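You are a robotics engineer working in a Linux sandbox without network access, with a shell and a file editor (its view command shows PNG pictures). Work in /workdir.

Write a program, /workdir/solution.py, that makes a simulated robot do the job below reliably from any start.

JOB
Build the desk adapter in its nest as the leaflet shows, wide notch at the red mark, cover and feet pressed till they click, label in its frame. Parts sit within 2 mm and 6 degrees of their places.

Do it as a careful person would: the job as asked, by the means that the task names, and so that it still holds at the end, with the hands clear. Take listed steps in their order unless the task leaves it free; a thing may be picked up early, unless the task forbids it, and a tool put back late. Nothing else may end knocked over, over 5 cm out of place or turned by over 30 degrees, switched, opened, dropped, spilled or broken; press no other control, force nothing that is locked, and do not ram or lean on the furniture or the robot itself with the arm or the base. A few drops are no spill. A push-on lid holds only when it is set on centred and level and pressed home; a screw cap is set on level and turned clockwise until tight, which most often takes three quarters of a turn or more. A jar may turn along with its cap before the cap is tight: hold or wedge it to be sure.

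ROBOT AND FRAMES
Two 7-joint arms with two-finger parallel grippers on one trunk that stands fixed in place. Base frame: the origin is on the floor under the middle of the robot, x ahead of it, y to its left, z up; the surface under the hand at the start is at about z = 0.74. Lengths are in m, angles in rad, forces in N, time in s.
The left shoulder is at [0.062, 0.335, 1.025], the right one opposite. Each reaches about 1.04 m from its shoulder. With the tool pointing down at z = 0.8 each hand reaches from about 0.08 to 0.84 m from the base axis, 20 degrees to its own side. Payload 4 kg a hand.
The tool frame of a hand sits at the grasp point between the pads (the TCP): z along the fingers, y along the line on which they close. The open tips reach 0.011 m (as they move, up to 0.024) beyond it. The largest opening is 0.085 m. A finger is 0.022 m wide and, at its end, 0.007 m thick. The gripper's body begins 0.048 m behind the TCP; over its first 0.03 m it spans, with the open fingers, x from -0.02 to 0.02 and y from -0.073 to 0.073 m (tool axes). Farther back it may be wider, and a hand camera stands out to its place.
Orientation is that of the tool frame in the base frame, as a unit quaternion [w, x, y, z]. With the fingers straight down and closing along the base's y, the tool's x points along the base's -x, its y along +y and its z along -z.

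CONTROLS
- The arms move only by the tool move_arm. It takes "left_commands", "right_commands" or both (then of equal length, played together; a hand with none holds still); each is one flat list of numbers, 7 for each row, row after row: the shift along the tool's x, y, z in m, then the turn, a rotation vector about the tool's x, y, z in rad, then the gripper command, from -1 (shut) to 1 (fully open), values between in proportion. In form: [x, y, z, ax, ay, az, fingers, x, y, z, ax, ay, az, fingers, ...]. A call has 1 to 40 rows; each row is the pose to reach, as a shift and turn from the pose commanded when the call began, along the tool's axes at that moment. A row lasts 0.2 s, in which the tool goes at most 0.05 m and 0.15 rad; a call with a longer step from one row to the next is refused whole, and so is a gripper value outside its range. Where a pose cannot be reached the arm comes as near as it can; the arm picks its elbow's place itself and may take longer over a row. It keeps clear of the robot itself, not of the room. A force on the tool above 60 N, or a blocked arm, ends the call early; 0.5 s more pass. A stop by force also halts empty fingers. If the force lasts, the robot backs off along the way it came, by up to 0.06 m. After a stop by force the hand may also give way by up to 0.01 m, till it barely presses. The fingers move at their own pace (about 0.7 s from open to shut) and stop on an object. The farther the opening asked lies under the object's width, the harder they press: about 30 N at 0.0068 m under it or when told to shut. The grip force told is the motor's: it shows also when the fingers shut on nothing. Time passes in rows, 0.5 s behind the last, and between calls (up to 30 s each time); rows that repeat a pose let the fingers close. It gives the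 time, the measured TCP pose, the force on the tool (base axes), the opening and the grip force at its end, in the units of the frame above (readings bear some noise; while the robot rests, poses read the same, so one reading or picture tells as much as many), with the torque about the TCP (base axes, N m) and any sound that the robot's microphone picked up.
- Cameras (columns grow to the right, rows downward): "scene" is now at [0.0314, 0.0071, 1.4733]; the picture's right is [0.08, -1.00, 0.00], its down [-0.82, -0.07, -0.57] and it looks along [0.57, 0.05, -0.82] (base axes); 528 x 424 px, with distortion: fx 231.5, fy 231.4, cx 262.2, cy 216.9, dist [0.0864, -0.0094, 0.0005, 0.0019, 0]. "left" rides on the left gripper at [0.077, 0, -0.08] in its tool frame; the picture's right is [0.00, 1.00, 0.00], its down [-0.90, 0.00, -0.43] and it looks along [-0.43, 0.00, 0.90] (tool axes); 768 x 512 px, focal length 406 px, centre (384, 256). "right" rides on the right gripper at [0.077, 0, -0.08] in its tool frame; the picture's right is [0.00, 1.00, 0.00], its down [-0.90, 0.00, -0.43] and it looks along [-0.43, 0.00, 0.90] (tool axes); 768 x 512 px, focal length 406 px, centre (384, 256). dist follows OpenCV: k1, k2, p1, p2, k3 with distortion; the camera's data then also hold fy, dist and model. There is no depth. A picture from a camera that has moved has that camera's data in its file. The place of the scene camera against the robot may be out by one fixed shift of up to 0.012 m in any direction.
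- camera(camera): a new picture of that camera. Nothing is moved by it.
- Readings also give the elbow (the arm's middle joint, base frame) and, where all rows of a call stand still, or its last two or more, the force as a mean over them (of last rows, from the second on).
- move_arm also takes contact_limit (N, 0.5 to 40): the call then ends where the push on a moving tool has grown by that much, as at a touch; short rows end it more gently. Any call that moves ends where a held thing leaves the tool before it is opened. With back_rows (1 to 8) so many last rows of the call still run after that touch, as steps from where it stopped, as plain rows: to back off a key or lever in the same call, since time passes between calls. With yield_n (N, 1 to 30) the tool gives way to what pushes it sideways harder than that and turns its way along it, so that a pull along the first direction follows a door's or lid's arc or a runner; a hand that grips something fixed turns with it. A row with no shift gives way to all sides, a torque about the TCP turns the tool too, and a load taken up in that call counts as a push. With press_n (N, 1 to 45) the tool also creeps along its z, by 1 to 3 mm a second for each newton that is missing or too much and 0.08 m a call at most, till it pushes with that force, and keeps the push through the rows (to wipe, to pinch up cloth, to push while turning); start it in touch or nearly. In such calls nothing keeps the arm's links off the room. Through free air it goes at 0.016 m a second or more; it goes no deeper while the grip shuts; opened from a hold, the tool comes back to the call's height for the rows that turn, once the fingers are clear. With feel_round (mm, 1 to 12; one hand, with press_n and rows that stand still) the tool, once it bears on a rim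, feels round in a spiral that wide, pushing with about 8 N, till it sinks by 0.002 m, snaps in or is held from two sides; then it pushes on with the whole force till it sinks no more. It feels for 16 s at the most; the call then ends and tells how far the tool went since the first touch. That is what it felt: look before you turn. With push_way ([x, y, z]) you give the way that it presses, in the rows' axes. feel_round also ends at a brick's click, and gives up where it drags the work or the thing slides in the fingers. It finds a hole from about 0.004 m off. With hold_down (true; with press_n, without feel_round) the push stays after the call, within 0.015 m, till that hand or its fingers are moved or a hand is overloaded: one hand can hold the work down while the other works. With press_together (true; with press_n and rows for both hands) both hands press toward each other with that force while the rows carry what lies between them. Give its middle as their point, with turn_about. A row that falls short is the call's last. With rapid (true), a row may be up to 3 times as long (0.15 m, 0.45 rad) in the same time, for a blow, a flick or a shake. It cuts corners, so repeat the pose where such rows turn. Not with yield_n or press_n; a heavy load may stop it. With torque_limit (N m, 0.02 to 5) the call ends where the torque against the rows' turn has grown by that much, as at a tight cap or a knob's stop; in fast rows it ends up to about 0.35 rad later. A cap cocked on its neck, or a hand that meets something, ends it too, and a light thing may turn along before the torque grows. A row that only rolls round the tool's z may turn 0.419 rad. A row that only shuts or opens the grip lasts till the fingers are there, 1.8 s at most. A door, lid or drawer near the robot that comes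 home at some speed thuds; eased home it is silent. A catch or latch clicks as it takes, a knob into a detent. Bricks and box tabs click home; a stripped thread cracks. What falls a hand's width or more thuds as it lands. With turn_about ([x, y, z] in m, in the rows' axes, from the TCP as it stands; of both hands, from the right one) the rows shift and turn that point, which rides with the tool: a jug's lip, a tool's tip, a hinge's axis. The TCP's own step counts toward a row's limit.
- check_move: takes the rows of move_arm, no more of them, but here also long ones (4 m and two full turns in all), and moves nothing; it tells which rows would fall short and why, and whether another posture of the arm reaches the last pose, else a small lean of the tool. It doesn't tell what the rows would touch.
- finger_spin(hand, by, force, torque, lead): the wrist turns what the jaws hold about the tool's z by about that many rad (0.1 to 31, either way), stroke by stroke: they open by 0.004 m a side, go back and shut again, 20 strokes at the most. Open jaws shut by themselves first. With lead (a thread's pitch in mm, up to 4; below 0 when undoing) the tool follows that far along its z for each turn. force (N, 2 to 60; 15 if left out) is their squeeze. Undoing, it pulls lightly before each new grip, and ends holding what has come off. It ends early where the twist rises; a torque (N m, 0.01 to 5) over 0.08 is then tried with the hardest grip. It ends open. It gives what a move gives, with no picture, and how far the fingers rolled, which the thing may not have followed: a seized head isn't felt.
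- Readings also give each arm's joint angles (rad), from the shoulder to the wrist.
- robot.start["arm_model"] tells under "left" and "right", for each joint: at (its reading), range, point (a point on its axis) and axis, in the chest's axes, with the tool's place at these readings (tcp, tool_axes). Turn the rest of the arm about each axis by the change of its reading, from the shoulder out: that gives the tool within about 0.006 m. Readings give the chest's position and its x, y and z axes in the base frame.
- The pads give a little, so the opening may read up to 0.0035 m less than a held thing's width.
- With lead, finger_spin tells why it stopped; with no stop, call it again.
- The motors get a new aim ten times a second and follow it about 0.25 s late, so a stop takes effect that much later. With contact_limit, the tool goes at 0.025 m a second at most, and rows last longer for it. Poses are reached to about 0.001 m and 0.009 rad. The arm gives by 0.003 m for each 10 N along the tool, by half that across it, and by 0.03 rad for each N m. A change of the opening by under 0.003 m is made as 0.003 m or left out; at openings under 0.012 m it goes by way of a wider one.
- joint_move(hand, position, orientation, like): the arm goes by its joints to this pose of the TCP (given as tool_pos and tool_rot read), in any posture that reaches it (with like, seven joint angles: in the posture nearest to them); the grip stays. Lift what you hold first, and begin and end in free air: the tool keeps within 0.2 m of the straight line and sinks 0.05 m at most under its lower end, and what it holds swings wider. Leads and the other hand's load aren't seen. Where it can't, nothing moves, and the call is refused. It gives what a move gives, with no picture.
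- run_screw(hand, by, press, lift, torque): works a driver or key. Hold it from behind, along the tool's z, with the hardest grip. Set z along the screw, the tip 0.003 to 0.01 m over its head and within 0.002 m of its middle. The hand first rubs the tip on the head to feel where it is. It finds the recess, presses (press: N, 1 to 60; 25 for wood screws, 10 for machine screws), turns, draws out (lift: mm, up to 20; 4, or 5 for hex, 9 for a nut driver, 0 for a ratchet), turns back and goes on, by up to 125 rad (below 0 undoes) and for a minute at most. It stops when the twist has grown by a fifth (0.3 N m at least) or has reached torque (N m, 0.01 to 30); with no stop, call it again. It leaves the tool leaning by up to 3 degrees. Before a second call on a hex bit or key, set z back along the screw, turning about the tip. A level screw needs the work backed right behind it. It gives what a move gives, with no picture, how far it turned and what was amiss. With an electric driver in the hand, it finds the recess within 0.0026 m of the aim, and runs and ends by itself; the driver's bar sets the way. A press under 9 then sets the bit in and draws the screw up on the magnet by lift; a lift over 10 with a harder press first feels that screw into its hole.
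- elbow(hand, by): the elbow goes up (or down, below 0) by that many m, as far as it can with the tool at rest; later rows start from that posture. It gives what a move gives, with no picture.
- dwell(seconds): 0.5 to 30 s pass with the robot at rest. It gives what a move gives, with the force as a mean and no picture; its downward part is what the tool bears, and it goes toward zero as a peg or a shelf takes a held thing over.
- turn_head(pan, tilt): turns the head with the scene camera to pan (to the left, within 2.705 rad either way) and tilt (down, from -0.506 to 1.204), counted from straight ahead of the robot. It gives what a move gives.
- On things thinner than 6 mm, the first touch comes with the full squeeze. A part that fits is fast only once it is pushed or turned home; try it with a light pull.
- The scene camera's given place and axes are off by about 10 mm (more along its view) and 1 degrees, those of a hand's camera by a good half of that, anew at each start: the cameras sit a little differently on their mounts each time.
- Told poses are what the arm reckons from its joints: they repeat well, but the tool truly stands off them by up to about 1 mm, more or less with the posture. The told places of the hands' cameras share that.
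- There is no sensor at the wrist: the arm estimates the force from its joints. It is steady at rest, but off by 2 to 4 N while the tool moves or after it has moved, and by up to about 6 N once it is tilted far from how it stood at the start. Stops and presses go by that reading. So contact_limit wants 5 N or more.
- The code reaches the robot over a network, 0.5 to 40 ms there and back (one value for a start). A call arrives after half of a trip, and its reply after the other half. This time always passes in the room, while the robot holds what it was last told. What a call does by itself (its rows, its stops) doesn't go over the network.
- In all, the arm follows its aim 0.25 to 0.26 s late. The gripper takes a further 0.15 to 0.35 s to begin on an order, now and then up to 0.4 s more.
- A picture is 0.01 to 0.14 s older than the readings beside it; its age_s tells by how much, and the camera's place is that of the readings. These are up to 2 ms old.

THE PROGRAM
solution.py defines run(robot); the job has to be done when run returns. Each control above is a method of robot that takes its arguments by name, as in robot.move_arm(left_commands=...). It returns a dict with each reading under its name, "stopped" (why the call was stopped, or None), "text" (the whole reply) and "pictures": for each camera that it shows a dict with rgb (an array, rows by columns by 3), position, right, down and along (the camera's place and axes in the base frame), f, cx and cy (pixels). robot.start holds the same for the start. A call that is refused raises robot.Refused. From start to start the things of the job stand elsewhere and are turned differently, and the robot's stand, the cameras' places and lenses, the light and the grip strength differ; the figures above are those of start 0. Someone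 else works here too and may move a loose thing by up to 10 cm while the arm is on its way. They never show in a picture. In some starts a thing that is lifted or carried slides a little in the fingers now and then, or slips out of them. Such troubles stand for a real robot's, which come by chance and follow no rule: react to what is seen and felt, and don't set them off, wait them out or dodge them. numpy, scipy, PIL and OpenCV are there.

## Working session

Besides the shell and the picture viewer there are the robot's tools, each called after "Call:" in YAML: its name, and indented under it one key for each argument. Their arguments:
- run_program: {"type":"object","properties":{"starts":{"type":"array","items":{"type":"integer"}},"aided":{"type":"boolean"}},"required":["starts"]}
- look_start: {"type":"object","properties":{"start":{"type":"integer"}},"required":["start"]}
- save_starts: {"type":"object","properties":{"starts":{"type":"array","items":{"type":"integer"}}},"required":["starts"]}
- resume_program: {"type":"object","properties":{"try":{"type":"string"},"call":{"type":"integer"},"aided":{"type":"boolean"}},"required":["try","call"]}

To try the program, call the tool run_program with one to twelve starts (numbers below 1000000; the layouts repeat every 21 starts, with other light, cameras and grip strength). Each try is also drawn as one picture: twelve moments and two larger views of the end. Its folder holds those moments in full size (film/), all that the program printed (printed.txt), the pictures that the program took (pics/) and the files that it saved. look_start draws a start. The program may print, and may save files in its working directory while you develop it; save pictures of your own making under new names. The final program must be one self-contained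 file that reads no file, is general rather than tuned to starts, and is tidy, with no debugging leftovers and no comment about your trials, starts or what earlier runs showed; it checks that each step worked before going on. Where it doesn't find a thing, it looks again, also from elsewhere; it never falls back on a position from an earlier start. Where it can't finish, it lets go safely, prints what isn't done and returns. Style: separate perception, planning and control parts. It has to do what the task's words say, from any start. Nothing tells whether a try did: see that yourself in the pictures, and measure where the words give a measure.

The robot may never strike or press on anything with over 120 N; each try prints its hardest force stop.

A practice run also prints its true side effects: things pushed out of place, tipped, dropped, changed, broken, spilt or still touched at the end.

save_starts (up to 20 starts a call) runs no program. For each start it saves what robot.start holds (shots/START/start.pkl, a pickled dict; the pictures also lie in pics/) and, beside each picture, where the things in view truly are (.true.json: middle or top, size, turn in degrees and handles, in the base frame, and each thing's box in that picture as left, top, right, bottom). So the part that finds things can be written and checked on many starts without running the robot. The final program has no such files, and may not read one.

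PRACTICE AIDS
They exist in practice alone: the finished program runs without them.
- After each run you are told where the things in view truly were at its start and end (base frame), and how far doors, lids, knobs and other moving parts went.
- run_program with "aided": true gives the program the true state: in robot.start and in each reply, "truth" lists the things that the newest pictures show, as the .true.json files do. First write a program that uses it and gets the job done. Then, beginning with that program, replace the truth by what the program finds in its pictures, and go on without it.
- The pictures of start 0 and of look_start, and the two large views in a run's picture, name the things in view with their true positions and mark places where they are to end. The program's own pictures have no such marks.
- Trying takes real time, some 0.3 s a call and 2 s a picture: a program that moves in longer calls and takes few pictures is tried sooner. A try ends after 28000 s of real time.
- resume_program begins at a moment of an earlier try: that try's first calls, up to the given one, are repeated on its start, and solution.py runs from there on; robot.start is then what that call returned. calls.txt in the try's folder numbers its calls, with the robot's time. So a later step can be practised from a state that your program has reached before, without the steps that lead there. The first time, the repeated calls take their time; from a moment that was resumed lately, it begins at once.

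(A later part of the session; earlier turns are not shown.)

```bash
cd /workdir/dev; ls; wc -l src/*
```

```text
__pycache__
_all.py
ba0.py
base.py
build.py
cal.py
cfg.py
col.py
data.py
drop.py
e1.py
e2.py
e3.py
e4.py
e5.py
e6.py
e7.py
e8.py
e9.py
ed.py
hooks.py
lay.py
layouts.pk
lg.sh
lib.py
m1.py
m_fing.py
m_fit.py
m_nest.py
m_parts.py
maps.py
mo.py
mont.py
nest_left.pk
nest_right.pk
o.py
ov.py
pfit.py
pm.py
queue.txt
rect.py
results.txt
scenes.png
show.py
src
src_c10
src_c11
src_c12
src_c6
src_c7
src_c8
src_c9
st1.py
st2.py
st3.py
st4.py
t1.py
t10.py
t11.py
t12.py
t13.py
t14.py
t15.py
t16.py
t17.py
t18.py
t19.py
t2.py
t20.py
t21.py
t22.py
t23.py
t24.py
t25.py
t26.py
t3.py
t30.py
t31.py
t32.py
t33.py
t34.py
t35.py
t36.py
t37.py
t38.py
t39.py
t4.py
t40.py
t41.py
t42.py
t43.py
t44.py
t45.py
t5.py
t6.py
t7.py
t8.py
t9.py
t_bench.py
t_find.py
t_plan.py
tab.py
tab.txt
tail.py
v.png
v1.png
v2.png
v3.png
vis.py
x0.pk
x1.py
x_cmd.py
x_inv.py
x_l6.py
x_l7.py
x_l8.py
x_label1.py
x_label2.py
x_label3.py
x_label4.py
x_label5.py
   112 src/00_geometry.py
   122 src/10_shape.py
   220 src/11_models.py
    84 src/12_kinds.py
    39 src/13_room.py
   204 src/20_vision.py
   167 src/21_find.py
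   189 src/22_bench.py
   195 src/23_close.py
    77 src/40_linkage.py
   363 src/41_grips.py
   162 src/60_arm.py
   226 src/61_hands.py
   134 src/62_label.py
   232 src/80_job.py
  2526 total
```

```bash
cd /workdir/dev; cat src/80_job.py
```

```text
# ============================================================================================= Job

SURVEYS = (((0.72, 0.30), (0.48, 0.28), (0.60, 0.06), (0.72, -0.18), (0.48, -0.14)),
           ((0.80, 0.42), (0.60, 0.40), (0.40, 0.10), (0.78, 0.10), (0.60, -0.32), (0.40, -0.28)))
ALL_ROUND = np.arange(12) * 30 * DEG


class GaveUp(Exception):
    pass


class Job:
    def __init__(self, robot):
        self.bench = Bench()
        self.hands = Hands(robot, self.bench)
        self.surveys, self.to_do = 0, [*STEPS, LABEL_STEP]

    def survey(self):
        """Looks the whole bench over, from other places than the last time."""
        pictures = {arm: [] if self.surveys else [arm.first_picture] for arm in self.hands.arms.values()}
        for x, y in SURVEYS[self.surveys % 2]:
            arm = self.hands.arms['left' if y > 0.05 else 'right']
            self.hands.go(arm, arm.linkage.within(frame((x - 0.036, y, self.bench.level + 0.27), hand_axes(0, 25 * DEG))), WIDEST)
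            pictures[arm].append(arm.picture())
        if not self.surveys:
            for arm, own in pictures.items():
                arm.calibrate(own)
        self.bench.map_out(sum(pictures.values(), []), upset=[step.kind for step in STEPS if self.surveys])
        self.surveys += 1

    def look_from(self, point, slant, distance=0.17, headings=ALL_ROUND, earlier=(), thing=None):
        """A picture of the point, from another side than the earlier ones; None if no hand gets there."""
        for tilt, farther in ((slant, 0), (slant / 2, 0.03), (slant + 0.2, 0.08)):
            eyes = [point + (distance + farther) * (turn(EZ * heading) @ turn(EY * tilt) @ EZ) for heading in headings]
            eyes = [eye for eye in eyes if all(unit((eye - point)[:2]) @ unit((p.eye - point)[:2]) < 0.4 for p in earlier)]
            picture = eyes and self.hands.look(point, self.bench.clearest(eyes, thing) if thing else eyes)
            if picture:
                return picture
        return None

    def look_about(self, kind, point):
        """Looks for a thing that was moved from this point, or has fallen near it."""
        bench, pictures = self.bench, []
        point, wanted = np.r_[point[:2], bench.level], bench.missing(kind)
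        while wanted and len(pictures) < 2 and (picture := self.look_from(point, 20 * DEG, 0.26, earlier=pictures)):
            pictures.append(picture)
            bench.forget_moved([picture])
            bench.seek(pictures, upset=[kind])
            if bench.missing(kind) < wanted:
                return
        if kind.widths and len(pictures) == 2:
            bench.things += filter(None, [search_near(bench, kind, point, pictures)])

    def orient_cover(self, cover):
        """Finds the cover's wide notch by looking at its ends."""
        evidence = 0.0
        for end, aside in ((1, 0), (-1, 0), (1, 0.5), (-1, 0.5)):
            headings = yaw_of(cover.T) + end * np.pi / 2 + aside + grid((0.3, 0.3))[:, 0]
            picture = self.look_from(carry(cover.T, EY * end * 0.055), 42 * DEG, headings=headings)
            if picture:
                evidence += notch_evidence(picture, judge(picture, COVER, cover.T, 4 * MM, 0).T)
            if end < 0 and abs(evidence) > 0.8:
                break
        cover.T, cover.margin = cover.T @ flat(0, 0, 0, np.pi * (evidence < 0)), abs(evidence)

    def look_close(self, thing, leniency):
        """Makes sure of a thing from near by. Returns whether it is there."""
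        pictures, slant = [], (40 if thing.kind is FOOT or thing.fallen else 18) * DEG
        while len(pictures) < 3 and (picture := self.look_from(thing.middle, slant, earlier=pictures, thing=thing)):
            pictures.append(picture)
            seen = examine(self.bench, thing, pictures)
            thing.T, thing.score, thing.margin = seen.T, seen.score, seen.margin
            sure = seen.score > SURE_SCORE and (seen.margin > 0.05 or thing.kind is COVER)
            if len(pictures) > thing.fallen and (sure or seen.score < LEAST_SCORE - 0.15):
                break
        there = thing.score > SURE_SCORE - 0.05 - leniency and not self.bench.is_double(thing)
        if not there:
            self.bench.things.remove(thing)
            self.bench.mistaken.append(thing)
            self.look_about(thing.kind, thing.middle)
        elif thing.kind is COVER:
            self.orient_cover(thing)
        elif thing.fallen and self.bench.carries(thing):
            self.bench.make_room(thing)
        return there

    def locate(self, kind):
        """A loose thing of this kind, just seen from near by; first any that lies on the work.

        The longer nothing better turns up, the poorer a likeness will do.
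        """
        bench = self.bench
        for attempt in range(7):
            if not bench.loose(kind):
                self.survey()
            if not bench.loose(kind):
                bench.mistaken.clear()
                self.look_about(kind, bench.the(NEST).middle)
            thing = max(bench.loose(kind), key=lambda thing: (not bench.carries(thing), thing.score), default=None)
            if thing and self.look_close(thing, 0.025 * attempt):
                return thing
        raise GaveUp(f'the {kind.name} was not found')

    def check(self, arm, thing, step):
        """Looks whether the part sits in its place; if in doubt, from other sides too."""
        pictures, good = [], False
        arm.grip(WIDEST)
        picture = arm.picture()
        while picture:
            sight_work(self.bench, picture, pictures)
            pictures.append(picture)
            good, fit = inspect(self.bench, thing, step, pictures)
            thing.T, thing.score = fit.T, fit.match
            picture = not good and len(pictures) < 3 and self.look_from(thing.middle, 30 * DEG, earlier=pictures, thing=thing)
        return good

    def is_home(self, thing, step):
        return sits_right(thing.kind, raised(thing.T, -step.snap), self.bench.place_for(step, thing.T))

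    def confirm(self, thing, step, clicked):
        """Whether a part that was let go sits in its place. One that still has to click is pressed first."""
        good = self.check(self.hands.last, thing, step)
        for harder in (10, 15):
            if step.press and not clicked and self.is_home(thing, step):
                clicked = self.hands.press(carry(thing.T, EZ * thing.kind.shape.bounds[1, 2]), step.press + harder)
                good = self.check(self.hands.last, thing, step)
        if step.press:
            return clicked or good and proud(thing.kind.shape, thing.T, self.bench.place_for(step, thing.T)) < MM
        return good

    def carry_out(self, move, step):
        """Makes one move toward a step. Returns whether the step is done."""
        hands, arm, thing = self.hands, self.hands.arms[move.side], move.thing
        if isinstance(move, Rake):
            hands.rake(move)
            self.find_again(thing)
        elif not hands.pick_up(move):
            thing.fallen, thing.missed = True, (*thing.missed, move.take)
            if thing not in self.bench.things:
                self.look_about(thing.kind, thing.middle)
            elif thing.score < SURE_SCORE:
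                self.survey()
        elif not move.final:
            hands.lay_down(arm, move.goal)
            thing.laid, thing.missed = thing.T if tilt_of(move.goal) > 0.3 else None, ()
            thing.fallen |= thing.laid is not None
            if move.rough:
                self.find_again(thing)
        elif hands.set_in(arm, step, move.goal):
            thing.fallen = True
            return self.confirm(thing, step, arm.clicked)
        else:
            hands.put_aside(arm)
        return False

    def find_again(self, thing):
        self.bench.things.remove(thing)
        self.look_about(thing.kind, thing.middle)

    def advance(self, thing, step):
        """Does the next thing that brings this part to its place. Returns whether it is there."""
        if self.is_home(thing, step) and self.confirm(thing, step, False):
            return True
        move = self.hands.planner.next_move(thing, step)
        try:
            return bool(move) and self.carry_out(move, step)
        except Slipped as slip:
            self.hands.rise(slip.arm)
            self.find_again(slip.thing)
            return False

    def do(self, step):
        for attempt in range(24):
            if attempt % 8 == 7:
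                self.survey()
            thing = self.locate(step.kind)
            if self.advance(thing, step):
                thing.built = True
                return
        raise GaveUp(f'the {step.kind.name} could not be set in')

    def take_label(self):
        """Draws the label off the feeder. Returns the two hands at work with it."""
        bench = self.bench
        for _ in range(4):
            label = Thing(LABEL, self.locate(FEEDER).T @ LABEL_ON_FEEDER)
            bench.things.append(label)
            pinch = self.hands.planner.pinch(label, bench.place_for(LABEL_STEP))
            if pinch:
                work = Labelling(self.hands, label, pinch)
                if work.take():
                    return work
                work.withdraw()
            bench.things.remove(label)
            self.survey()
        raise GaveUp('the label could not be taken off the feeder')

    def stick_label(self):
        work = self.take_label()
        try:
            laid = work.lay()
        finally:
            work.withdraw()
        if not laid:
            raise GaveUp('the label was lost on its way')
        for y in mm(18, 0, -18):
            self.hands.press(carry(work.label.T, y * EY + MM * EZ), 15)
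        if not self.check(self.hands.last, work.label, LABEL_STEP):
            raise GaveUp('the label does not lie true in its frame')

    def build(self):
        self.survey()
        if not self.bench.is_complete():
            self.survey()
        while self.bench.missing(NEST):
            if self.surveys == 4:
                raise GaveUp('the nest was not found')
            self.survey()
        for step in STEPS:
            self.do(step)
            self.to_do.remove(step)
        self.stick_label()
        self.to_do.remove(LABEL_STEP)


def run(robot):
    job = Job(robot)
    try:
        job.build()
    except Exception as reason:  # whatever stops the job, the hands end empty and clear
        print(f'Stopped: {reason}. Not done: {", ".join(step.kind.name for step in job.to_do)}.')
    job.hands.stand_clear()
```

```bash
cd /workdir/dev; cat src/41_grips.py
```

```text
HOVER = 0.05  # height over a grip from which the hand looks and comes down
LEANS = np.array([0, 8, -8, 15, -15, 22, -22, 30, -30, 38, -38]) * DEG


@dataclass(eq=False)
class Move:
    """One carry of a thing by one hand."""
    side: str
    thing: Thing
    start: np.ndarray  # the thing's pose, as that one of its equal poses to which the grip applies
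    grip: np.ndarray  # the tool's pose in the frame of the held thing
    width: float
    opening: float
    goal: np.ndarray
    final: bool = True
    rough: bool = False  # whether the thing may turn in the jaws as they close
    slanted: bool = False  # whether the hand comes and goes along its fingers, to get under something

    @property
    def take(self):
        return self.start @ self.grip


@dataclass(eq=False)
class Rake:
    """A pull that brings a thing nearer: the tool's poses at its beginning and at its end."""
    side: str
    thing: Thing
    begin: np.ndarray
    end: np.ndarray
    opening: float = 0.025


@dataclass(eq=False)
class Pinch:
    """How the label is carried: by which hand, watched by which, and the tool's pose in the label's frame."""
    side: str
    watcher: str
    grip: np.ndarray
    edge: float  # the sign of the label's x at the edge that is held
    opening: float = 0.016

    @property
    def far(self):
        """The middle of the edge that isn't held, in the label's frame."""
        return frame(-self.edge * LABEL.face[0] * EX)

    @property
    def spot(self):
        """Where the label is pinned: at the far edge near the free end, in its own frame."""
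        return np.array(mm(-13.5 * self.edge, 14, 1.5))

    @property
    def settling(self):
        """The step by which the label swivels about the pin as its held end falls flat."""
        return step_between(frame(), turned(frame(), -1.3 * DEG * self.edge, self.spot))

    def slanted(self, place):
        """The label with its far edge on its place, and the held edge high enough for the lower finger."""
        return place @ self.far @ frame(R=turn(-self.edge * 22 * DEG * EY)) @ inv(self.far)

    def watcher_axes(self, T):
        return hand_axes(yaw_of(T) + np.pi * (self.edge < 0), 25 * DEG)

    def watching(self, T):
        """The watcher's tool pose with its camera straight over a label at T, leaning away from the other hand."""
        R = self.watcher_axes(T)
        return frame(T[:3, 3] + 0.18 * EZ - R @ MOUNT[:3, 3], R)


def way_out(take, slanted):
    """The way along which the hand leaves a grip, at the rate at which it gets clear."""
    return -1.5 * take[:3, 2] if slanted else EZ


def fingertip_on(point, R):
    """The tool pose with the axes R in which the shut finger tips, whose corners are round, stand on this point."""
    corner = -5.8 * MM * np.sign(round(R[2, 0], 2)) * R[:, 0] + (tip_beyond(0) - 5.1 * MM) * R[:, 2]
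    return frame(point - corner + 5.1 * MM * EZ, R)


def equal_poses(kind, T):
    """The poses that can't be told from T. A round thing that lies has only two with its x level."""
    if kind.alike == 0 and abs(T[2, 2]) < 0.95:
        T = T @ flat(0, 0, 0, np.arctan2(-T[2, 0], T[2, 1]))
    count = kind.alike or (16 if abs(T[2, 2]) >= 0.95 else 2)
    return [T @ flat(0, 0, 0, 2 * np.pi * k / count) for k in range(count)]


def pad_drop(R, width):
    """How far the pads reach under the middle of their ends when the tool has these axes."""
    across, along = abs(R[2, 0]), abs(R[2, 2])
    return 5.8 * MM * across + 5.1 * MM * (np.hypot(across, along) - along) + (width / 2 + 7 * MM) * abs(R[2, 1])


SEATS = grid((0.008, 0.001), (0.006, 0.00025)) + [0, 0.006]  # across the pads, and behind their ends


def seat_grip(kind, R, width, start, goal, level):
    """The deepest grip with the tool's axes R that keeps the pads off what is under the thing at both ends.

    Returns it in the thing's frame, with how well it holds, and how far over the goal it has to let go.
    """
    centre, spare = EZ * kind.hold[0], []
    for T in (start, goal):
        axes = T[:3, :3] @ R
        if tilt_of(T) < 0.3 and T[2, 3] > level + kind.stand - 3.5 * MM:
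            room = kind.hold[0] - kind.hold[1]
        else:
            room = centre @ T[2, :3] - (solid_points(kind) @ T[2, :3]).min() - 0.7 * MM
        spare.append(room - pad_drop(axes, width) + SEATS @ axes[2, [0, 2]])
    drop = np.maximum(0, -spare[1])
    fits = (spare[0] >= 0) & (drop <= (5 * MM if tilt_of(goal) > 0.3 else 0))
    merit = np.where(fits, SEATS[:, 1] - 0.6 * abs(SEATS[:, 0]) - 0.8 * drop, -np.inf)
    across, depth = SEATS[merit.argmax()]
    return frame(centre + across * R[:, 0] + (depth - tip_beyond(width) - MM) * R[:, 2], R), merit.max(), drop[merit.argmax()]


class Planner:
    """Chooses hands, grips, views and ways among the things on the bench."""

    def __init__(self, bench, linkages):
        self.bench, self.linkages = bench, linkages

    def room(self, T, width, *but, slanted=False):
        balls, solids = balls_at(T, hand_balls(round(width, 3))), self.bench.solids(*but, slanted=slanted)
        return min(clearance(balls, solids), (balls[:, 2] - balls[:, 3]).min() - self.bench.level + MM)

    def access(self, thing, take, *widths):
        """The room for the hand in a grip as it closes, and whether it has to come in slanted to have that."""
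        room = min(self.room(take, width, thing) for width in widths)
        if room < 2 * MM:
            more = min(self.room(take, width, thing, slanted=True) for width in widths)
            if more > room + MM and self.room(frame(HOVER * way_out(take, True)) @ take, max(widths)) > 3 * MM:
                return more, True
        return room, False

    def opening(self, T, width, thing):
        """The opening round a thing of this width that leaves the fingers room both inside and outside."""
        solids = self.bench.solids(thing, slanted=True)
        return width + max(mm(16, 11, 6), key=lambda extra: extra / 10 + min(
            extra / 2, clearance(balls_at(T, hand_balls(round(width + extra, 3))), solids)))

    def effort(self, side, T):
        """How hard it is for this arm to come down to the tool pose T."""
        linkage = self.linkages[side]
        if T[2, 2] > -0.4:
            return np.inf
        strain = max(linkage.strain(T), linkage.strain(raised(T, 0.03)))
        return strain ** 2 + (tilt_of(-T) / (35 * DEG)) ** 2 + linkage.overturn(T)

    def risk(self, thing, take, slanted):
        """The cost of a grip for being like those that failed, for closing on a rib, and for a poor view on the way."""
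        likeness = sum(max(0, 1 - gap_between(take, failed)[1] / 0.7) for failed in thing.missed)
        hidden = self.bench.hidden(thing, (take @ MOUNT)[:3, 3] + HOVER * way_out(take, slanted))
        return 0.7 * likeness + 0.6 * abs(self.bench.rib_under(thing) @ take[:3, 1]) + 2 * hidden

    def options(self, thing, goals, axes):
        """Hands and grips that reach both the thing and one of the goals, whatever may be in the way."""
        kind, starts = thing.kind, equal_poses(thing.kind, thing.T)
        whole = LEANS if tilt_of(thing.T) + tilt_of(goals[0]) < 0.3 else np.arange(-180, 180, 10) * DEG
        for side, axis, back, lean in itertools.product(self.linkages, axes, (0, np.pi)[:1 + (kind.alike == 1)], whole):
            R = hand_axes(np.pi / 2 * (1 - axis) + back, lean)
            rough = frame(EZ * kind.hold[0] - 0.018 * R[:, 2], R)
            ends = [(self.effort(side, P @ rough), P) for P in goals if (P @ rough)[2, 2] < -0.4]
            ends = sorted((end for end in ends if end[0] < np.inf), key=lambda end: end[0])
            for T in starts if ends else ():
                cost = self.effort(side, T @ rough)
                if cost < np.inf:
                    yield cost + ends[0][0], side, axis, R, T, ends

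    def carry_to(self, thing, goals, axes):
        """The best move of the thing to one of the goals, and its cost; None if there is none."""
        kind, best = thing.kind, (np.inf, None)
        options = sorted(self.options(thing, goals, axes), key=lambda option: option[0])
        for shallower, (cost, side, axis, R, T, ends) in itertools.product((0, 1.3 * MM, 2.6 * MM), options):
            cost += shallower / MM
            if cost >= best[0]:
                continue
            width = kind.widths[axis]
            grip, merit, drop = seat_grip(kind, R, width, T, ends[0][1], self.bench.level)
            grip = backed(grip, shallower)
            if merit == -np.inf:
                continue
            opening = self.opening(T @ grip, width, thing)
            room, slanted = self.access(thing, T @ grip, opening, width)
            if room < 0.5 * MM:
                continue
            cost += max(0, 4 * MM - room) / (2 * MM) + 2 * (room < 1.2 * MM) + (width + 0.016 - opening) / 0.01
            cost += max(0, 3 * MM - merit) / (3 * MM) + self.risk(thing, T @ grip, slanted)
            for effort, P in ((effort, raised(P, drop)) for effort, P in ends):
                if cost + effort - ends[0][0] < best[0] and self.room(P @ grip, width + 0.005, thing) > 0:
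                    best = cost + effort - ends[0][0], Move(side, thing, T, grip, width, opening, P, slanted=slanted)
        return best

    def rough_grips(self, thing):
        """Hands and tool poses that close on a small thing from any side, each with its cost and the width to span."""
        points, height = thing.points, thing.bottom + 0.7 * MM
        heights = [higher for higher in mm(0, 1.5, 3, 7, 12) if higher < max(4 * MM, (thing.top - height) / 2)]
        for side, heading, lean in itertools.product(self.linkages, np.arange(24) * 15 * DEG, LEANS):
            R = hand_axes(heading, lean)
            across = (points - thing.middle) @ R[:, 1]
            width, centre = np.ptp(across), thing.middle + (across.max() + across.min()) / 2 * R[:, 1]
            if width > 0.06:
                continue
            take = backed(frame((*centre[:2], height + pad_drop(R, width)), R), tip_beyond(width) + MM)
            cost = self.effort(side, take) + width / (5 * MM)
            if cost < np.inf:
                for aside, higher in itertools.product(np.array([0, 0.2, -0.2, 0.4, -0.4]) * min(width, 0.025), heights):
                    shift = turn(EZ * heading) @ [aside, 0, higher]
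                    yield cost + (abs(aside) + higher) / (4 * MM), side, frame(shift) @ take, width

    def retrieve(self, thing):
        """A move that takes a small thing out of a tight or awkward place to a free spot; None if there is none."""
        lying = frame(-thing.middle * [1, 1, 0] - thing.bottom * EZ) @ thing.T
        goals = [flat(*spot, k * np.pi / 4) @ lying for spot in self.free_spots(thing) for k in range(8)]
        best = np.inf, None
        for cost, side, take, width in sorted(self.rough_grips(thing), key=lambda option: option[0]):
            if cost >= best[0]:
                break
            opening, grip = width + 7 * MM, inv(thing.T) @ take
            room, slanted = self.access(thing, take, opening, width)
            cost += max(0, 3 * MM - room) / MM
            if room > 0.3 * MM and cost < best[0] and (cost := cost + self.risk(thing, take, slanted)) < best[0]:
                reached = [goal for goal in goals if self.can_reach(side, goal @ grip, opening, thing)]
                if reached:
                    goal = min(reached, key=lambda goal: self.effort(side, goal @ grip))
                    best = cost, Move(side, thing, thing.T, grip, width, opening, goal, final=False, rough=True, slanted=slanted)
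        return best[1]

    def rake(self, thing):
        """A way to hook the fingers in or behind a thing and to draw it nearer; None if there is none."""
        side, linkage = min(self.linkages.items(), key=lambda item: norm(item[1].shoulder - thing.middle))
        bearing = np.arctan2(*(thing.middle - linkage.shoulder)[1::-1])
        body = balls_at(thing.T, shape_balls(thing.kind.shape))
        for length, aside in itertools.product((0.09, 0.06, 0.035), np.array([0, 15, -15, 30, -30]) * DEG):
            out = turn(EZ * (bearing + aside)) @ EX
            if min(clearance(body - [*out * s, 0], self.bench.solids(thing)) for s in np.linspace(0, length, 6)) < 4 * MM:
                continue
            for beyond, lean in itertools.product(np.arange(0, 0.1, 0.005), np.array([22, 30, 38, 46]) * DEG):
                R = hand_axes(bearing + aside, lean)
                tip = np.r_[(thing.middle + beyond * out)[:2], self.bench.level + 6 * MM + pad_drop(R, Rake.opening)]
                begin = frame(tip - (tip_beyond(Rake.opening) + MM) * R[:, 2], R)
                end = frame(-out * length) @ begin
                if self.effort(side, begin) < 2.2 and self.room(end, Rake.opening, thing) > 3 * MM and \
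                        min(self.room(raised(begin, height), Rake.opening) for height in (0, 0.01, 0.02)) > 2 * MM:
                    return Rake(side, thing, begin, end)
        return None

    def pressing(self, point):
        """The hand and the tool pose that best set the shut finger tips on a point."""
        poses = [fingertip_on(point, hand_axes(heading, lean)) for heading in np.arange(4) * np.pi / 2 for lean in LEANS]
        return min(itertools.product(self.linkages, poses), key=lambda pair: self.effort(*pair))

    def pinch(self, label, place):
        """How one hand, held level, takes the label by a long edge while the other watches; None if it can't."""
        best = np.inf, None
        for side, angle, y in itertools.product(self.linkages, np.array([0, 10, 20, 30]) * DEG, mm(-18, -21)):
            other = next(name for name in self.linkages if name != side)
            edge = np.sign((self.linkages[side].shoulder - self.linkages[other].shoulder) @ label.T[:3, 0])
            along = np.array([-edge * np.cos(angle), np.sin(angle), 0])
            R = np.stack([np.cross(edge * EZ, along), edge * EZ, along], 1)
            pinch = Pinch(side, other, frame([edge * 10 * MM, y, 0.7 * MM] - tip_beyond(0) * along, R), edge)
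            take, give = label.T @ pinch.grip, pinch.slanted(place) @ pinch.grip
            room = min(self.room(backed(take, back), pinch.opening, label, self.bench.the(FEEDER)) for back in (0, 0.02, 0.04))
            cost = sum(self.linkages[side].strain(T) for T in (take, backed(take, 0.04), give, backed(give, 0.04)))
            cost += sum(self.linkages[other].strain(pinch.watching(T)) for T in (label.T, place))
            cost += angle + (y < -20 * MM) / 2 + max(0, 1 - room / (8 * MM))
            cost += abs(self.linkages[side].angles(take)[4] - self.linkages[side].angles(give)[4]) ** 2
            if room > 3 * MM and self.room(take, pinch.opening, label) > MM and self.room(give, 0, label) > 0:
                best = min(best, (cost, pinch), key=lambda pair: pair[0])
        return best[1]

    def can_reach(self, side, T, width, thing):
        """Whether the hand that holds this thing can go to T."""
        return self.effort(side, T) < np.inf and self.room(T, width, thing) > -0.5 * MM

    def free_spots(self, thing):
        """Bare places on the bench, well away from all else, nearest to the middle between the arms first."""
        bench, reach = self.bench, norm(thing.kind.shape.bounds[1, :2]) + 0.025
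        left = norm((bench.cells - thing.middle)[..., :2], axis=-1) < reach
        gaps = cv2.distanceTransform(np.uint8((bench.bare > 0.5) | left), cv2.DIST_L2, 3) * 5 * MM
        middle = np.mean([linkage.shoulder for linkage in self.linkages.values()], 0) + 0.4 * EX
        spots = []
        for cell in sorted(bench.cells[gaps > reach], key=lambda cell: norm(cell - middle)):
            if all(norm(cell - spot) > 0.06 for spot in spots) and \
                    clearance(np.r_[cell, reach][None], bench.solids(thing)) > 0 and len(spots) < 5:
                spots.append(cell)
        return spots

    def relay(self, thing, step, tumble):
        """The best move that lays the thing down this way up on a free spot, and its cost."""
        kind, place = thing.kind, self.bench.place_for(step)
        rests = [flat(*spot[:2], 0, yaw_of(place) + k * np.pi / 4) @ resting(kind, self.bench.level, tumble)
                 for spot in self.free_spots(thing) for k in range(8)]
        if tumble == (0, 0) and kind.alike:
            rests = [T for T in rests if self.may_go_on(thing, T, step)]
        cost, move = self.carry_to(thing, rests, np.flatnonzero(kind.widths)) if rests else (np.inf, None)
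        return cost, move and replace(move, final=False)

    def may_go_on(self, thing, T, step):
        """Whether the thing, laid down at T, could then be set in its place with ease."""
        before, thing.T = thing.T, T
        cost = self.carry_to(thing, equal_poses(thing.kind, self.bench.place_for(step)), [step.jaws])[0]
        thing.T = before
        return cost < 2

    def next_move(self, thing, step):
        """The move that sets the thing in its place, or else one that rights it in part or brings it nearer."""
        cost, move = self.carry_to(thing, equal_poses(thing.kind, self.bench.place_for(step)), [step.jaws])
        if cost < 4:
            return move
        relays = []
        for tumble in ((0, 0), *thing.kind.tumbles):
            gain = tilt_of(thing.T) / DEG - norm(tumble)
            extra, relay = self.relay(thing, step, tumble) if gain > -20 else (np.inf, None)
            if relay and (gain > 20 or extra < cost - 3):
                relays.append((extra + (norm(tumble) / 45) ** 2 + 10 * (gain <= 20), relay))
        if relays:
            return min(relays, key=lambda pair: pair[0])[1]
        return move or self.retrieve(thing) or (self.rake(thing) if self.bench.carries(thing) else None)

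    def put_aside(self, side, load):
        """Where the held thing can be stood on the bench as it is now held; None if nowhere."""
        thing = load.thing
        rests = [flat(*spot[:2], height, k * np.pi / 4) @ resting(thing.kind, self.bench.level)
                 for height in (0, 3 * MM, 6 * MM) for spot in self.free_spots(thing) for k in range(8)]
        rests = [T for T in rests if self.can_reach(side, T @ inv(load.pose), load.width, thing)]
        return min(rests, key=lambda T: self.effort(side, T @ inv(load.pose)) + 300 * T[2, 3], default=None)

    def rest_pose(self, side):
        """Where a hand waits, out of the other's way."""
        shoulder = self.linkages[side].shoulder
        return frame(shoulder + [0.32, 0.12 * np.sign(shoulder[1]), -0.03], hand_axes(0))

    def view(self, point, eyes, arms, width=WIDEST):
        """The arm and the tool pose that best show the point from one of these eye points."""
        options = []
        for eye, heading, lean in itertools.product(eyes, np.arange(12) * 30 * DEG, np.array([-25, -10, 10, 25]) * DEG):
            R = hand_axes(heading, lean)
            T = frame(eye - R @ MOUNT[:3, 3], R)
            right, down, along = unit(carry(inv(T @ MOUNT), point))
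            if abs(right) < 0.3 and -0.3 < down < 0.15 and along > 0:
                options += [(arm.linkage.strain(T) ** 2 + abs(arm.linkage.posture(T)[2] - arm.roll) / 3 + abs(lean)
                             + np.hypot(right, down) + rank, arm, T) for rank, arm in enumerate(arms)]
        for cost, arm, T in sorted(options, key=lambda option: option[0]):
            if cost < np.inf and self.room(T, width) > 12 * MM:
                return arm, T
        return None, None

    def way(self, arm, T, load=None):
        """Poses that lead up, across and down to T, as low as is safe."""
        linkage, balls = arm.linkage, hand_balls(round(max(arm.opening, arm.width), 3))
        if load:
            balls = np.r_[balls, balls_at(load.pose, shape_balls(load.thing.kind.shape))]
        solids, ends = self.bench.solids(load and load.thing), (arm.aim, T)
        for height in min(end[2, 3] for end in ends) + np.arange(0, 0.3, 0.015):
            high = [linkage.within(raised(end, max(0.0, height - end[2, 3]))) for end in ends]
            across = [linkage.within(pose) for pose in linkage.sweep(*high, arm.roll)]
            if all(clearance(there, solids, rough=True) > 10 * MM and (there[:, 2] - there[:, 3]).min() > self.bench.level + 0.028
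                   for there in (balls_at(pose, balls) for pose in across)):
                break
        return [*across, T]
```

```bash
cd /workdir/dev; cat t41.py; cat lg.sh; cat hooks.py; ls ../runs | tail -8; cp -r src src_c13
```

```text
from data import *
np.set_printoptions(precision=2,suppress=True,linewidth=150)
def snap(r,i):
    d=pickle.load(open(rundir(r)+'/snap%02d.pk'%i,'rb')); b=Bench(); b.level,b.bare=d['level'],d['bare']
    b.fixtures=[(box_shape('pink',*(bd[1]*1e3)),T) for bd,T in d['fix']]; b.things=[Thing(KINDS[n],*r) for n,*r in d['things']]
    return b,Planner(b,{k:Linkage(d['start'],k) for k in('left','right')})
if __name__=='__main__':
  for r in ['62.%d'%k for k in range(210,216)]+['63.%d'%k for k in range(216,222)]+['61.%d'%k for k in (202,203,207,208,209)]:
    b,pl=snap(r,5); t=b.loose(PAD)[0]; m=pl.next_move(t,STEPS[5])
    print(r,b.rib_under(t),m.side,m.take[:3,1],'lean %.0f'%(np.arcsin(m.take[2,0])/DEG),m.final,[np.round(s.bounds[1]*2e3) for s,T in b.fixtures[2:]])
#!/bin/bash
# lg.sh run.start from to [grep -v pattern]
f=$(ls -d /workdir/runs/$(printf %03d ${1%.*})_start${1#*.})/log.txt
awk -v a=${2:-0} -v b=${3:-9999} '{n=$1; sub("#","",n); if (n ~ /^[0-9]+$/) cur=n+0; if (cur>=a && cur<=b) print}' $f | grep -v '^  File\|^    [a-z~^]\|^Traceback' | grep -v "${4:-zzzz}" | sed -E 's/ +/ /g; s/\[ /[/g; s/ \]/]/g; s/the right tool|the left tool//; s/stopped in row [0-9]+ \((left|right) hand\)://; s/the force on the tool changed.*/touch/; s/; the commanded pose.*//; s/went since the first touch://; s/held (m[0-9.]+) \[(-?0\. ){5}-?0\.\]/held \1 =/; s/(\.[0-9])[0-9]([] ])/\1\2/g' | cut -c1-${W:-170}
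_wrap(Arm,'picture',_pic)
_wrap(Arm,'calibrate',lambda r,a,p:_log('mount',a.side,r,_st(step_between(MOUNT,a.mount))))
_wrap(Job,'survey',lambda r,j:_log('survey','; '.join(_th(t) for t in j.bench.things if not t.built)))
_wrap(Job,'look_close',lambda r,j,t,l:_log('close',r,_th(t)))
_wrap(Job,'look_about',lambda r,j,k,p:_log('ABOUT','; '.join(_th(t) for t in j.bench.loose(k))))
_wrap(Slipped,'__init__',before=lambda s,a,t:_log('SLIP',_th(t)))
_wrap(Job,'do',before=lambda j,s:(_save(j,STEPS.index(s)),_log('=== STEP',STEPS.index(s),s.kind.name)))
_wrap(Planner,'next_move',lambda m,p,t,s:_log('plan',m and (('RAKE',m.side,m.begin[:3,3],m.end[:3,3]) if isinstance(m,Rake) else (m.side,'S-'*m.slanted+('final' if m.final else 'ROUGH' if m.rough else 'relay'),'lean %.0f/%.0f roll %.0f head %.0f open %.0f'%(np.arcsin(m.take[2,0])/DEG,np.arcsin((m.goal@m.grip)[2,0])/DEG,np.arcsin(m.take[2,1])/DEG,np.arctan2((m.goal@m.grip)[1,0],(m.goal@m.grip)[0,0])/DEG,(m.opening-m.width)*1e3)))))
_wrap(Hands,'pick_up',lambda r,h,m:_log('pick',r,'w %.1f'%(h.arms[m.side].width*1e3),_th(m.thing)))
_f0=Load.take
def _tk(l,fit,p,o):
    b=p.tool@l.pose; c=frame(carry(b,EZ*l.thing.kind.hold[0]),p.tool[:3,:3]); first=l.marks is None; _f0(l,fit,p,o)
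    _log(' held' if first else ' SLID','m%.2f'%fit.match,_st(step_between(c,fit.T@inv(b)@c)),'marks',len(l.marks[0]))
Load.take=_tk
_wrap(Load,'marks_kept',lambda r,l,p:setattr(l,'kept',r))
_wrap(globals(),'sight_nest',lambda r,*a:r or _log(' NEST NOT SEEN'))
_wrap(Hands,'sight_both',lambda r,h,a,s:_log(' miss',_st(step_between(r,a.load.thing.T)),'lag',(a.aim-a.pose)[:3,3]*1e3,'k%.2f'%a.load.kept,'base',_st(step_between(h.bench.the(NEST).T,h.bench.the(s.base).T))[[0,1,5]]))
_wrap(Hands,'press',lambda r,h,*k:_log('PRESS',r))
_wrap(Hands,'put_aside',before=lambda h,a:_log('ASIDE'))
_wrap(Hands,'set_in',lambda r,h,a,*k:_log('set_in',r,'click',a.clicked))
_wrap(Arm,'probe',lambda r,a,way,*k,**kw:_log(' probe',r,'F',a.force,'end',(a.pose-way[-1])[:3,3]*1e3))
def _in(r,b,t,s,ps):
    pl=b.place_for(s,near=r[1].T); fr=Fit(t.kind.shape,r[1].T,ps,FREELY,(8,5,3,2),b.screens(t)); sh=ps[-1].tint_shares(t.kind.shape,r[1].T,b.screens(t))
    _log('inspect',r[0],_st(step_between(pl,r[1].T)),'m%.2f'%r[1].match,'free',_st(step_between(pl,fr.T)),'m%.2f'%fr.match,'tint %.2f/%d'%(sh.mean() if len(sh) else -1,len(sh)))
_wrap(globals(),'inspect',_in)
_wrap(globals(),'notch_evidence',lambda r,*a:_log(' notch %.2f'%r))
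_wrap(Arm,'read',lambda r,a,rep:a.tangled and _log(' TANGLED',a.side,a.elbow,a.joints))
_wrap(Arm,'unfold',lambda r,a,T:_log(' UNFOLD',r,a.side,a.joints))
_wrap(Labelling,'take',lambda r,l:_log('L take',r,l.label.T[:3,3]*1e3,l.arm.load and _st(step_between(inv(l.pinch.grip),l.arm.load.pose))))
_wrap(Labelling,'sight',lambda r,l:r or _log('L NOT SEEN'))
_wrap(Labelling,'set_down',lambda r,l,lead:_log('L down',r,'lead',_st(lead)[[0,1,5]],'at',_st(step_between(l.pinch.slanted(l.bench.place_for(LABEL_STEP)),l.label.T))))
_wrap(Labelling,'peel',lambda r,l:_log('L peel',r))
_wrap(Labelling,'pin',lambda r,l,f:_log('L pin',r is not None and _st(r)[[0,1,5]],'F',l.watcher.force))
_wrap(Job,'stick_label',before=lambda j:(_save(j,12),_log('=== LABEL')))
064_start226
064_start227
065_start228
065_start229
065_start230
065_start231
065_start232
065_start233
```

```bash
cd /workdir/dev; grep -n "plan None" ../runs/065_start233/log.txt | head -3; grep -n "=== STEP" ../runs/065_start233/log.txt; W=170 ./lg.sh 65.233 0 9999 | grep -n "plan\|close\|ABOUT\|survey\|pick\|STEP\|SLIP" | sed -n 20,100p
```

```text
160: 268   412 plan None
162: 272   427 plan None
164: 278   444 plan None
4:  14    25 === STEP 0 lower shell
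17:  37    84 === STEP 1 shield channel
29:  58   114 === STEP 2 circuit board
47:  85   152 === STEP 3 output block
59: 104   180 === STEP 4 inlet
71: 125   213 === STEP 5 thermal pad
84: 144   235 === STEP 6 shield can
97: 165   268 === STEP 7 cover
117: 196   310 === STEP 8 rubber foot
130: 218   342 === STEP 9 rubber foot
143: 239   369 === STEP 10 rubber foot
156: 260   400 === STEP 11 rubber foot
61: 106 182 plan ('left', 'final', 'lean -8/-8 roll 0 head -0 open 16')
64: 114 197 pick True w 23.9 inlet [583.5 -137.5 756.7] y9 t1 s0.7 m0.18
71: 125 213 === STEP 5 thermal pad
72: 127 215 close True pad [712.5 240.2 757.6] y2 t0 s0.9 m1.00
73: 127 215 plan ('left', 'final', 'lean 0/-0 roll 0 head -90 open 16')
76: 134 223 pick True w 23.9 pad [713.2 240.4 774.7] y2 t0 s0.9 m1.00
84: 144 235 === STEP 6 shield can
85: 147 241 close True can [509.5 -165.1 740.1] y158 t0 s0.8 m0.18
86: 147 241 plan ('left', 'final', 'lean 0/0 roll -0 head -90 open 16')
89: 155 254 pick True w 35.0 can [509.5 -166.9 755.1] y-21 t0 s0.8 m0.18
97: 165 268 === STEP 7 cover
100: 171 279 close True cover [444.9 174.2 739.6] y-44 t0 s0.9 m3.68
101: 171 279 plan ('left', 'final', 'lean 0/-0 roll -0 head -0 open 16')
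104: 178 291 pick True w 58.1 cover [444.4 173.5 755.0] y-44 t0 s0.9 m3.68
117: 196 310 === STEP 8 rubber foot
118: 198 313 close True foot [496.7 302.5 740.0] y2 t0 s0.9 m0.14
119: 198 313 plan ('left', 'final', 'lean -0/0 roll 0 head -0 open 16')
122: 206 326 pick True w 12.5 foot [497.1 302.5 755.6] y135 t0 s0.9 m0.14
130: 218 342 === STEP 9 rubber foot
131: 220 344 close True foot [535.7 281.8 740.0] y0 t0 s0.9 m0.15
132: 220 344 plan ('left', 'final', 'lean 0/0 roll 0 head -0 open 16')
135: 227 353 pick True w 12.5 foot [535.6 281.2 754.9] y1 t0 s0.9 m0.15
143: 239 369 === STEP 10 rubber foot
144: 241 373 close True foot [745.8 114.1 740.] y1 t0 s0.8 m0.07
145: 241 373 plan ('left', 'final', 'lean 8/8 roll 0 head -135 open 16')
148: 248 383 pick True w 12.5 foot [744.7 114. 754.6] y-90 t0 s0.8 m0.07
156: 260 400 === STEP 11 rubber foot
157: 264 405 ABOUT foot [811.3 472.5 746.3] y-47 t90 s0.9 m0.09
158: 264 405 close False foot [757.4 401.2 741.3] y141 t42 s0.1 m0.03
159: 268 412 close True foot [810.9 472.2 746.2] y-48 t90 s0.8 m0.16
160: 268 412 plan None
161: 272 427 close True foot [811.3 471.9 746.4] y-47 t90 s0.8 m0.13
162: 272 427 plan None
163: 278 444 close True foot [811.2 472.5 746.2] y-48 t90 s0.8 m0.20
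164: 278 444 plan None
165: 282 459 close True foot [811.2 472.3 746.4] y-48 t90 s0.8 m0.12
166: 282 459 plan None
167: 286 472 close True foot [811.2 472.1 747.0] y-60 t87 s0.7 m0.10
168: 286 472 plan None
169: 290 487 close True foot [811.2 472.1 746.4] y-49 t90 s0.8 m0.14
170: 290 487 plan None
171: 294 500 close True foot [813.7 469.2 746.4] y-50 t90 s0.7 m0.12
172: 294 500 plan None
173: 307 527 survey nest [610.3 84.5 740.1] y-90 t0 s0.8 m0.25; feeder [595.1 377.8 739.2] y-95 t0 s0.9 m0.32; foot [811.3 473.0 746.4] y-50 t90 s0.8 m0.07
174: 312 549 close True foot [811.2 472.6 746.3] y-48 t90 s0.8 m0.14
175: 312 549 plan None
176: 316 566 close True foot [811.3 472.2 746.2] y-77 t87 s0.8 m0.11
177: 316 566 plan None
178: 320 585 close True foot [811.2 472.3 746.4] y-91 t87 s0.8 m0.09
179: 320 585 plan None
180: 324 604 close True foot [810.8 471.9 746.5] y-24 t85 s0.7 m0.07
181: 324 604 plan None
182: 330 628 close True foot [811.2 472.6 746.4] y-48 t90 s0.8 m0.17
183: 330 628 plan None
184: 334 645 close True foot [811.1 472.3 746.4] y-48 t90 s0.8 m0.17
185: 334 645 plan None
186: 338 662 close True foot [811.5 472.4 746.3] y-49 t90 s0.8 m0.16
187: 338 662 plan None
188: 342 680 close True foot [811.6 472.6 746.2] y-49 t90 s0.8 m0.13
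189: 342 680 plan None
190: 353 707 survey nest [610.3 84.5 740.1] y-90 t0 s0.8 m0.25; feeder [596.0 378.3 739.2] y-95 t0 s0.9 m0.31; foot [800.7 462.2 746.4] y139 t90 s0.8 m0.01
191: 358 735 close True foot [811.3 472.4 746.3] y-49 t90 s0.8 m0.11
192: 358 735 plan ('left', 'ROUGH', 'lean -30/-30 roll 0 head -150 open 7')
194: 366 758 pick True w 8.0 foot [811.7 471.6 763.0] y-49 t90 s0.8 m0.11
197: 376 777 ABOUT foot [456.3 5.9 746.4] y30 t90 s0.8 m0.16
198: 380 784 close True foot [456.6 5.7 746.5] y29 t90 s0.8 m0.12
199: 380 784 plan ('right', 'relay', 'lean 20/-28 roll -0 head 90 open 16')
202: 388 805 pick True w 12.5 foot [457. 7.4 762.4] y30 t90 s0.8 m0.12
205: 399 820 close True foot [459.0 5.1 741.3] y1 t42 s0.8 m0.17
206: 399 820 plan ('left', 'final', 'lean -22/20 roll 0 head -135 open 16')
209: 408 836 pick True w 12.5 foot [458.2 4.0 756.2] y-177 t41 s0.8 m0.17
223: 431 869 close True feeder [595.3 377.9 739.5] y-95 t0 s0.9 m0.38
```

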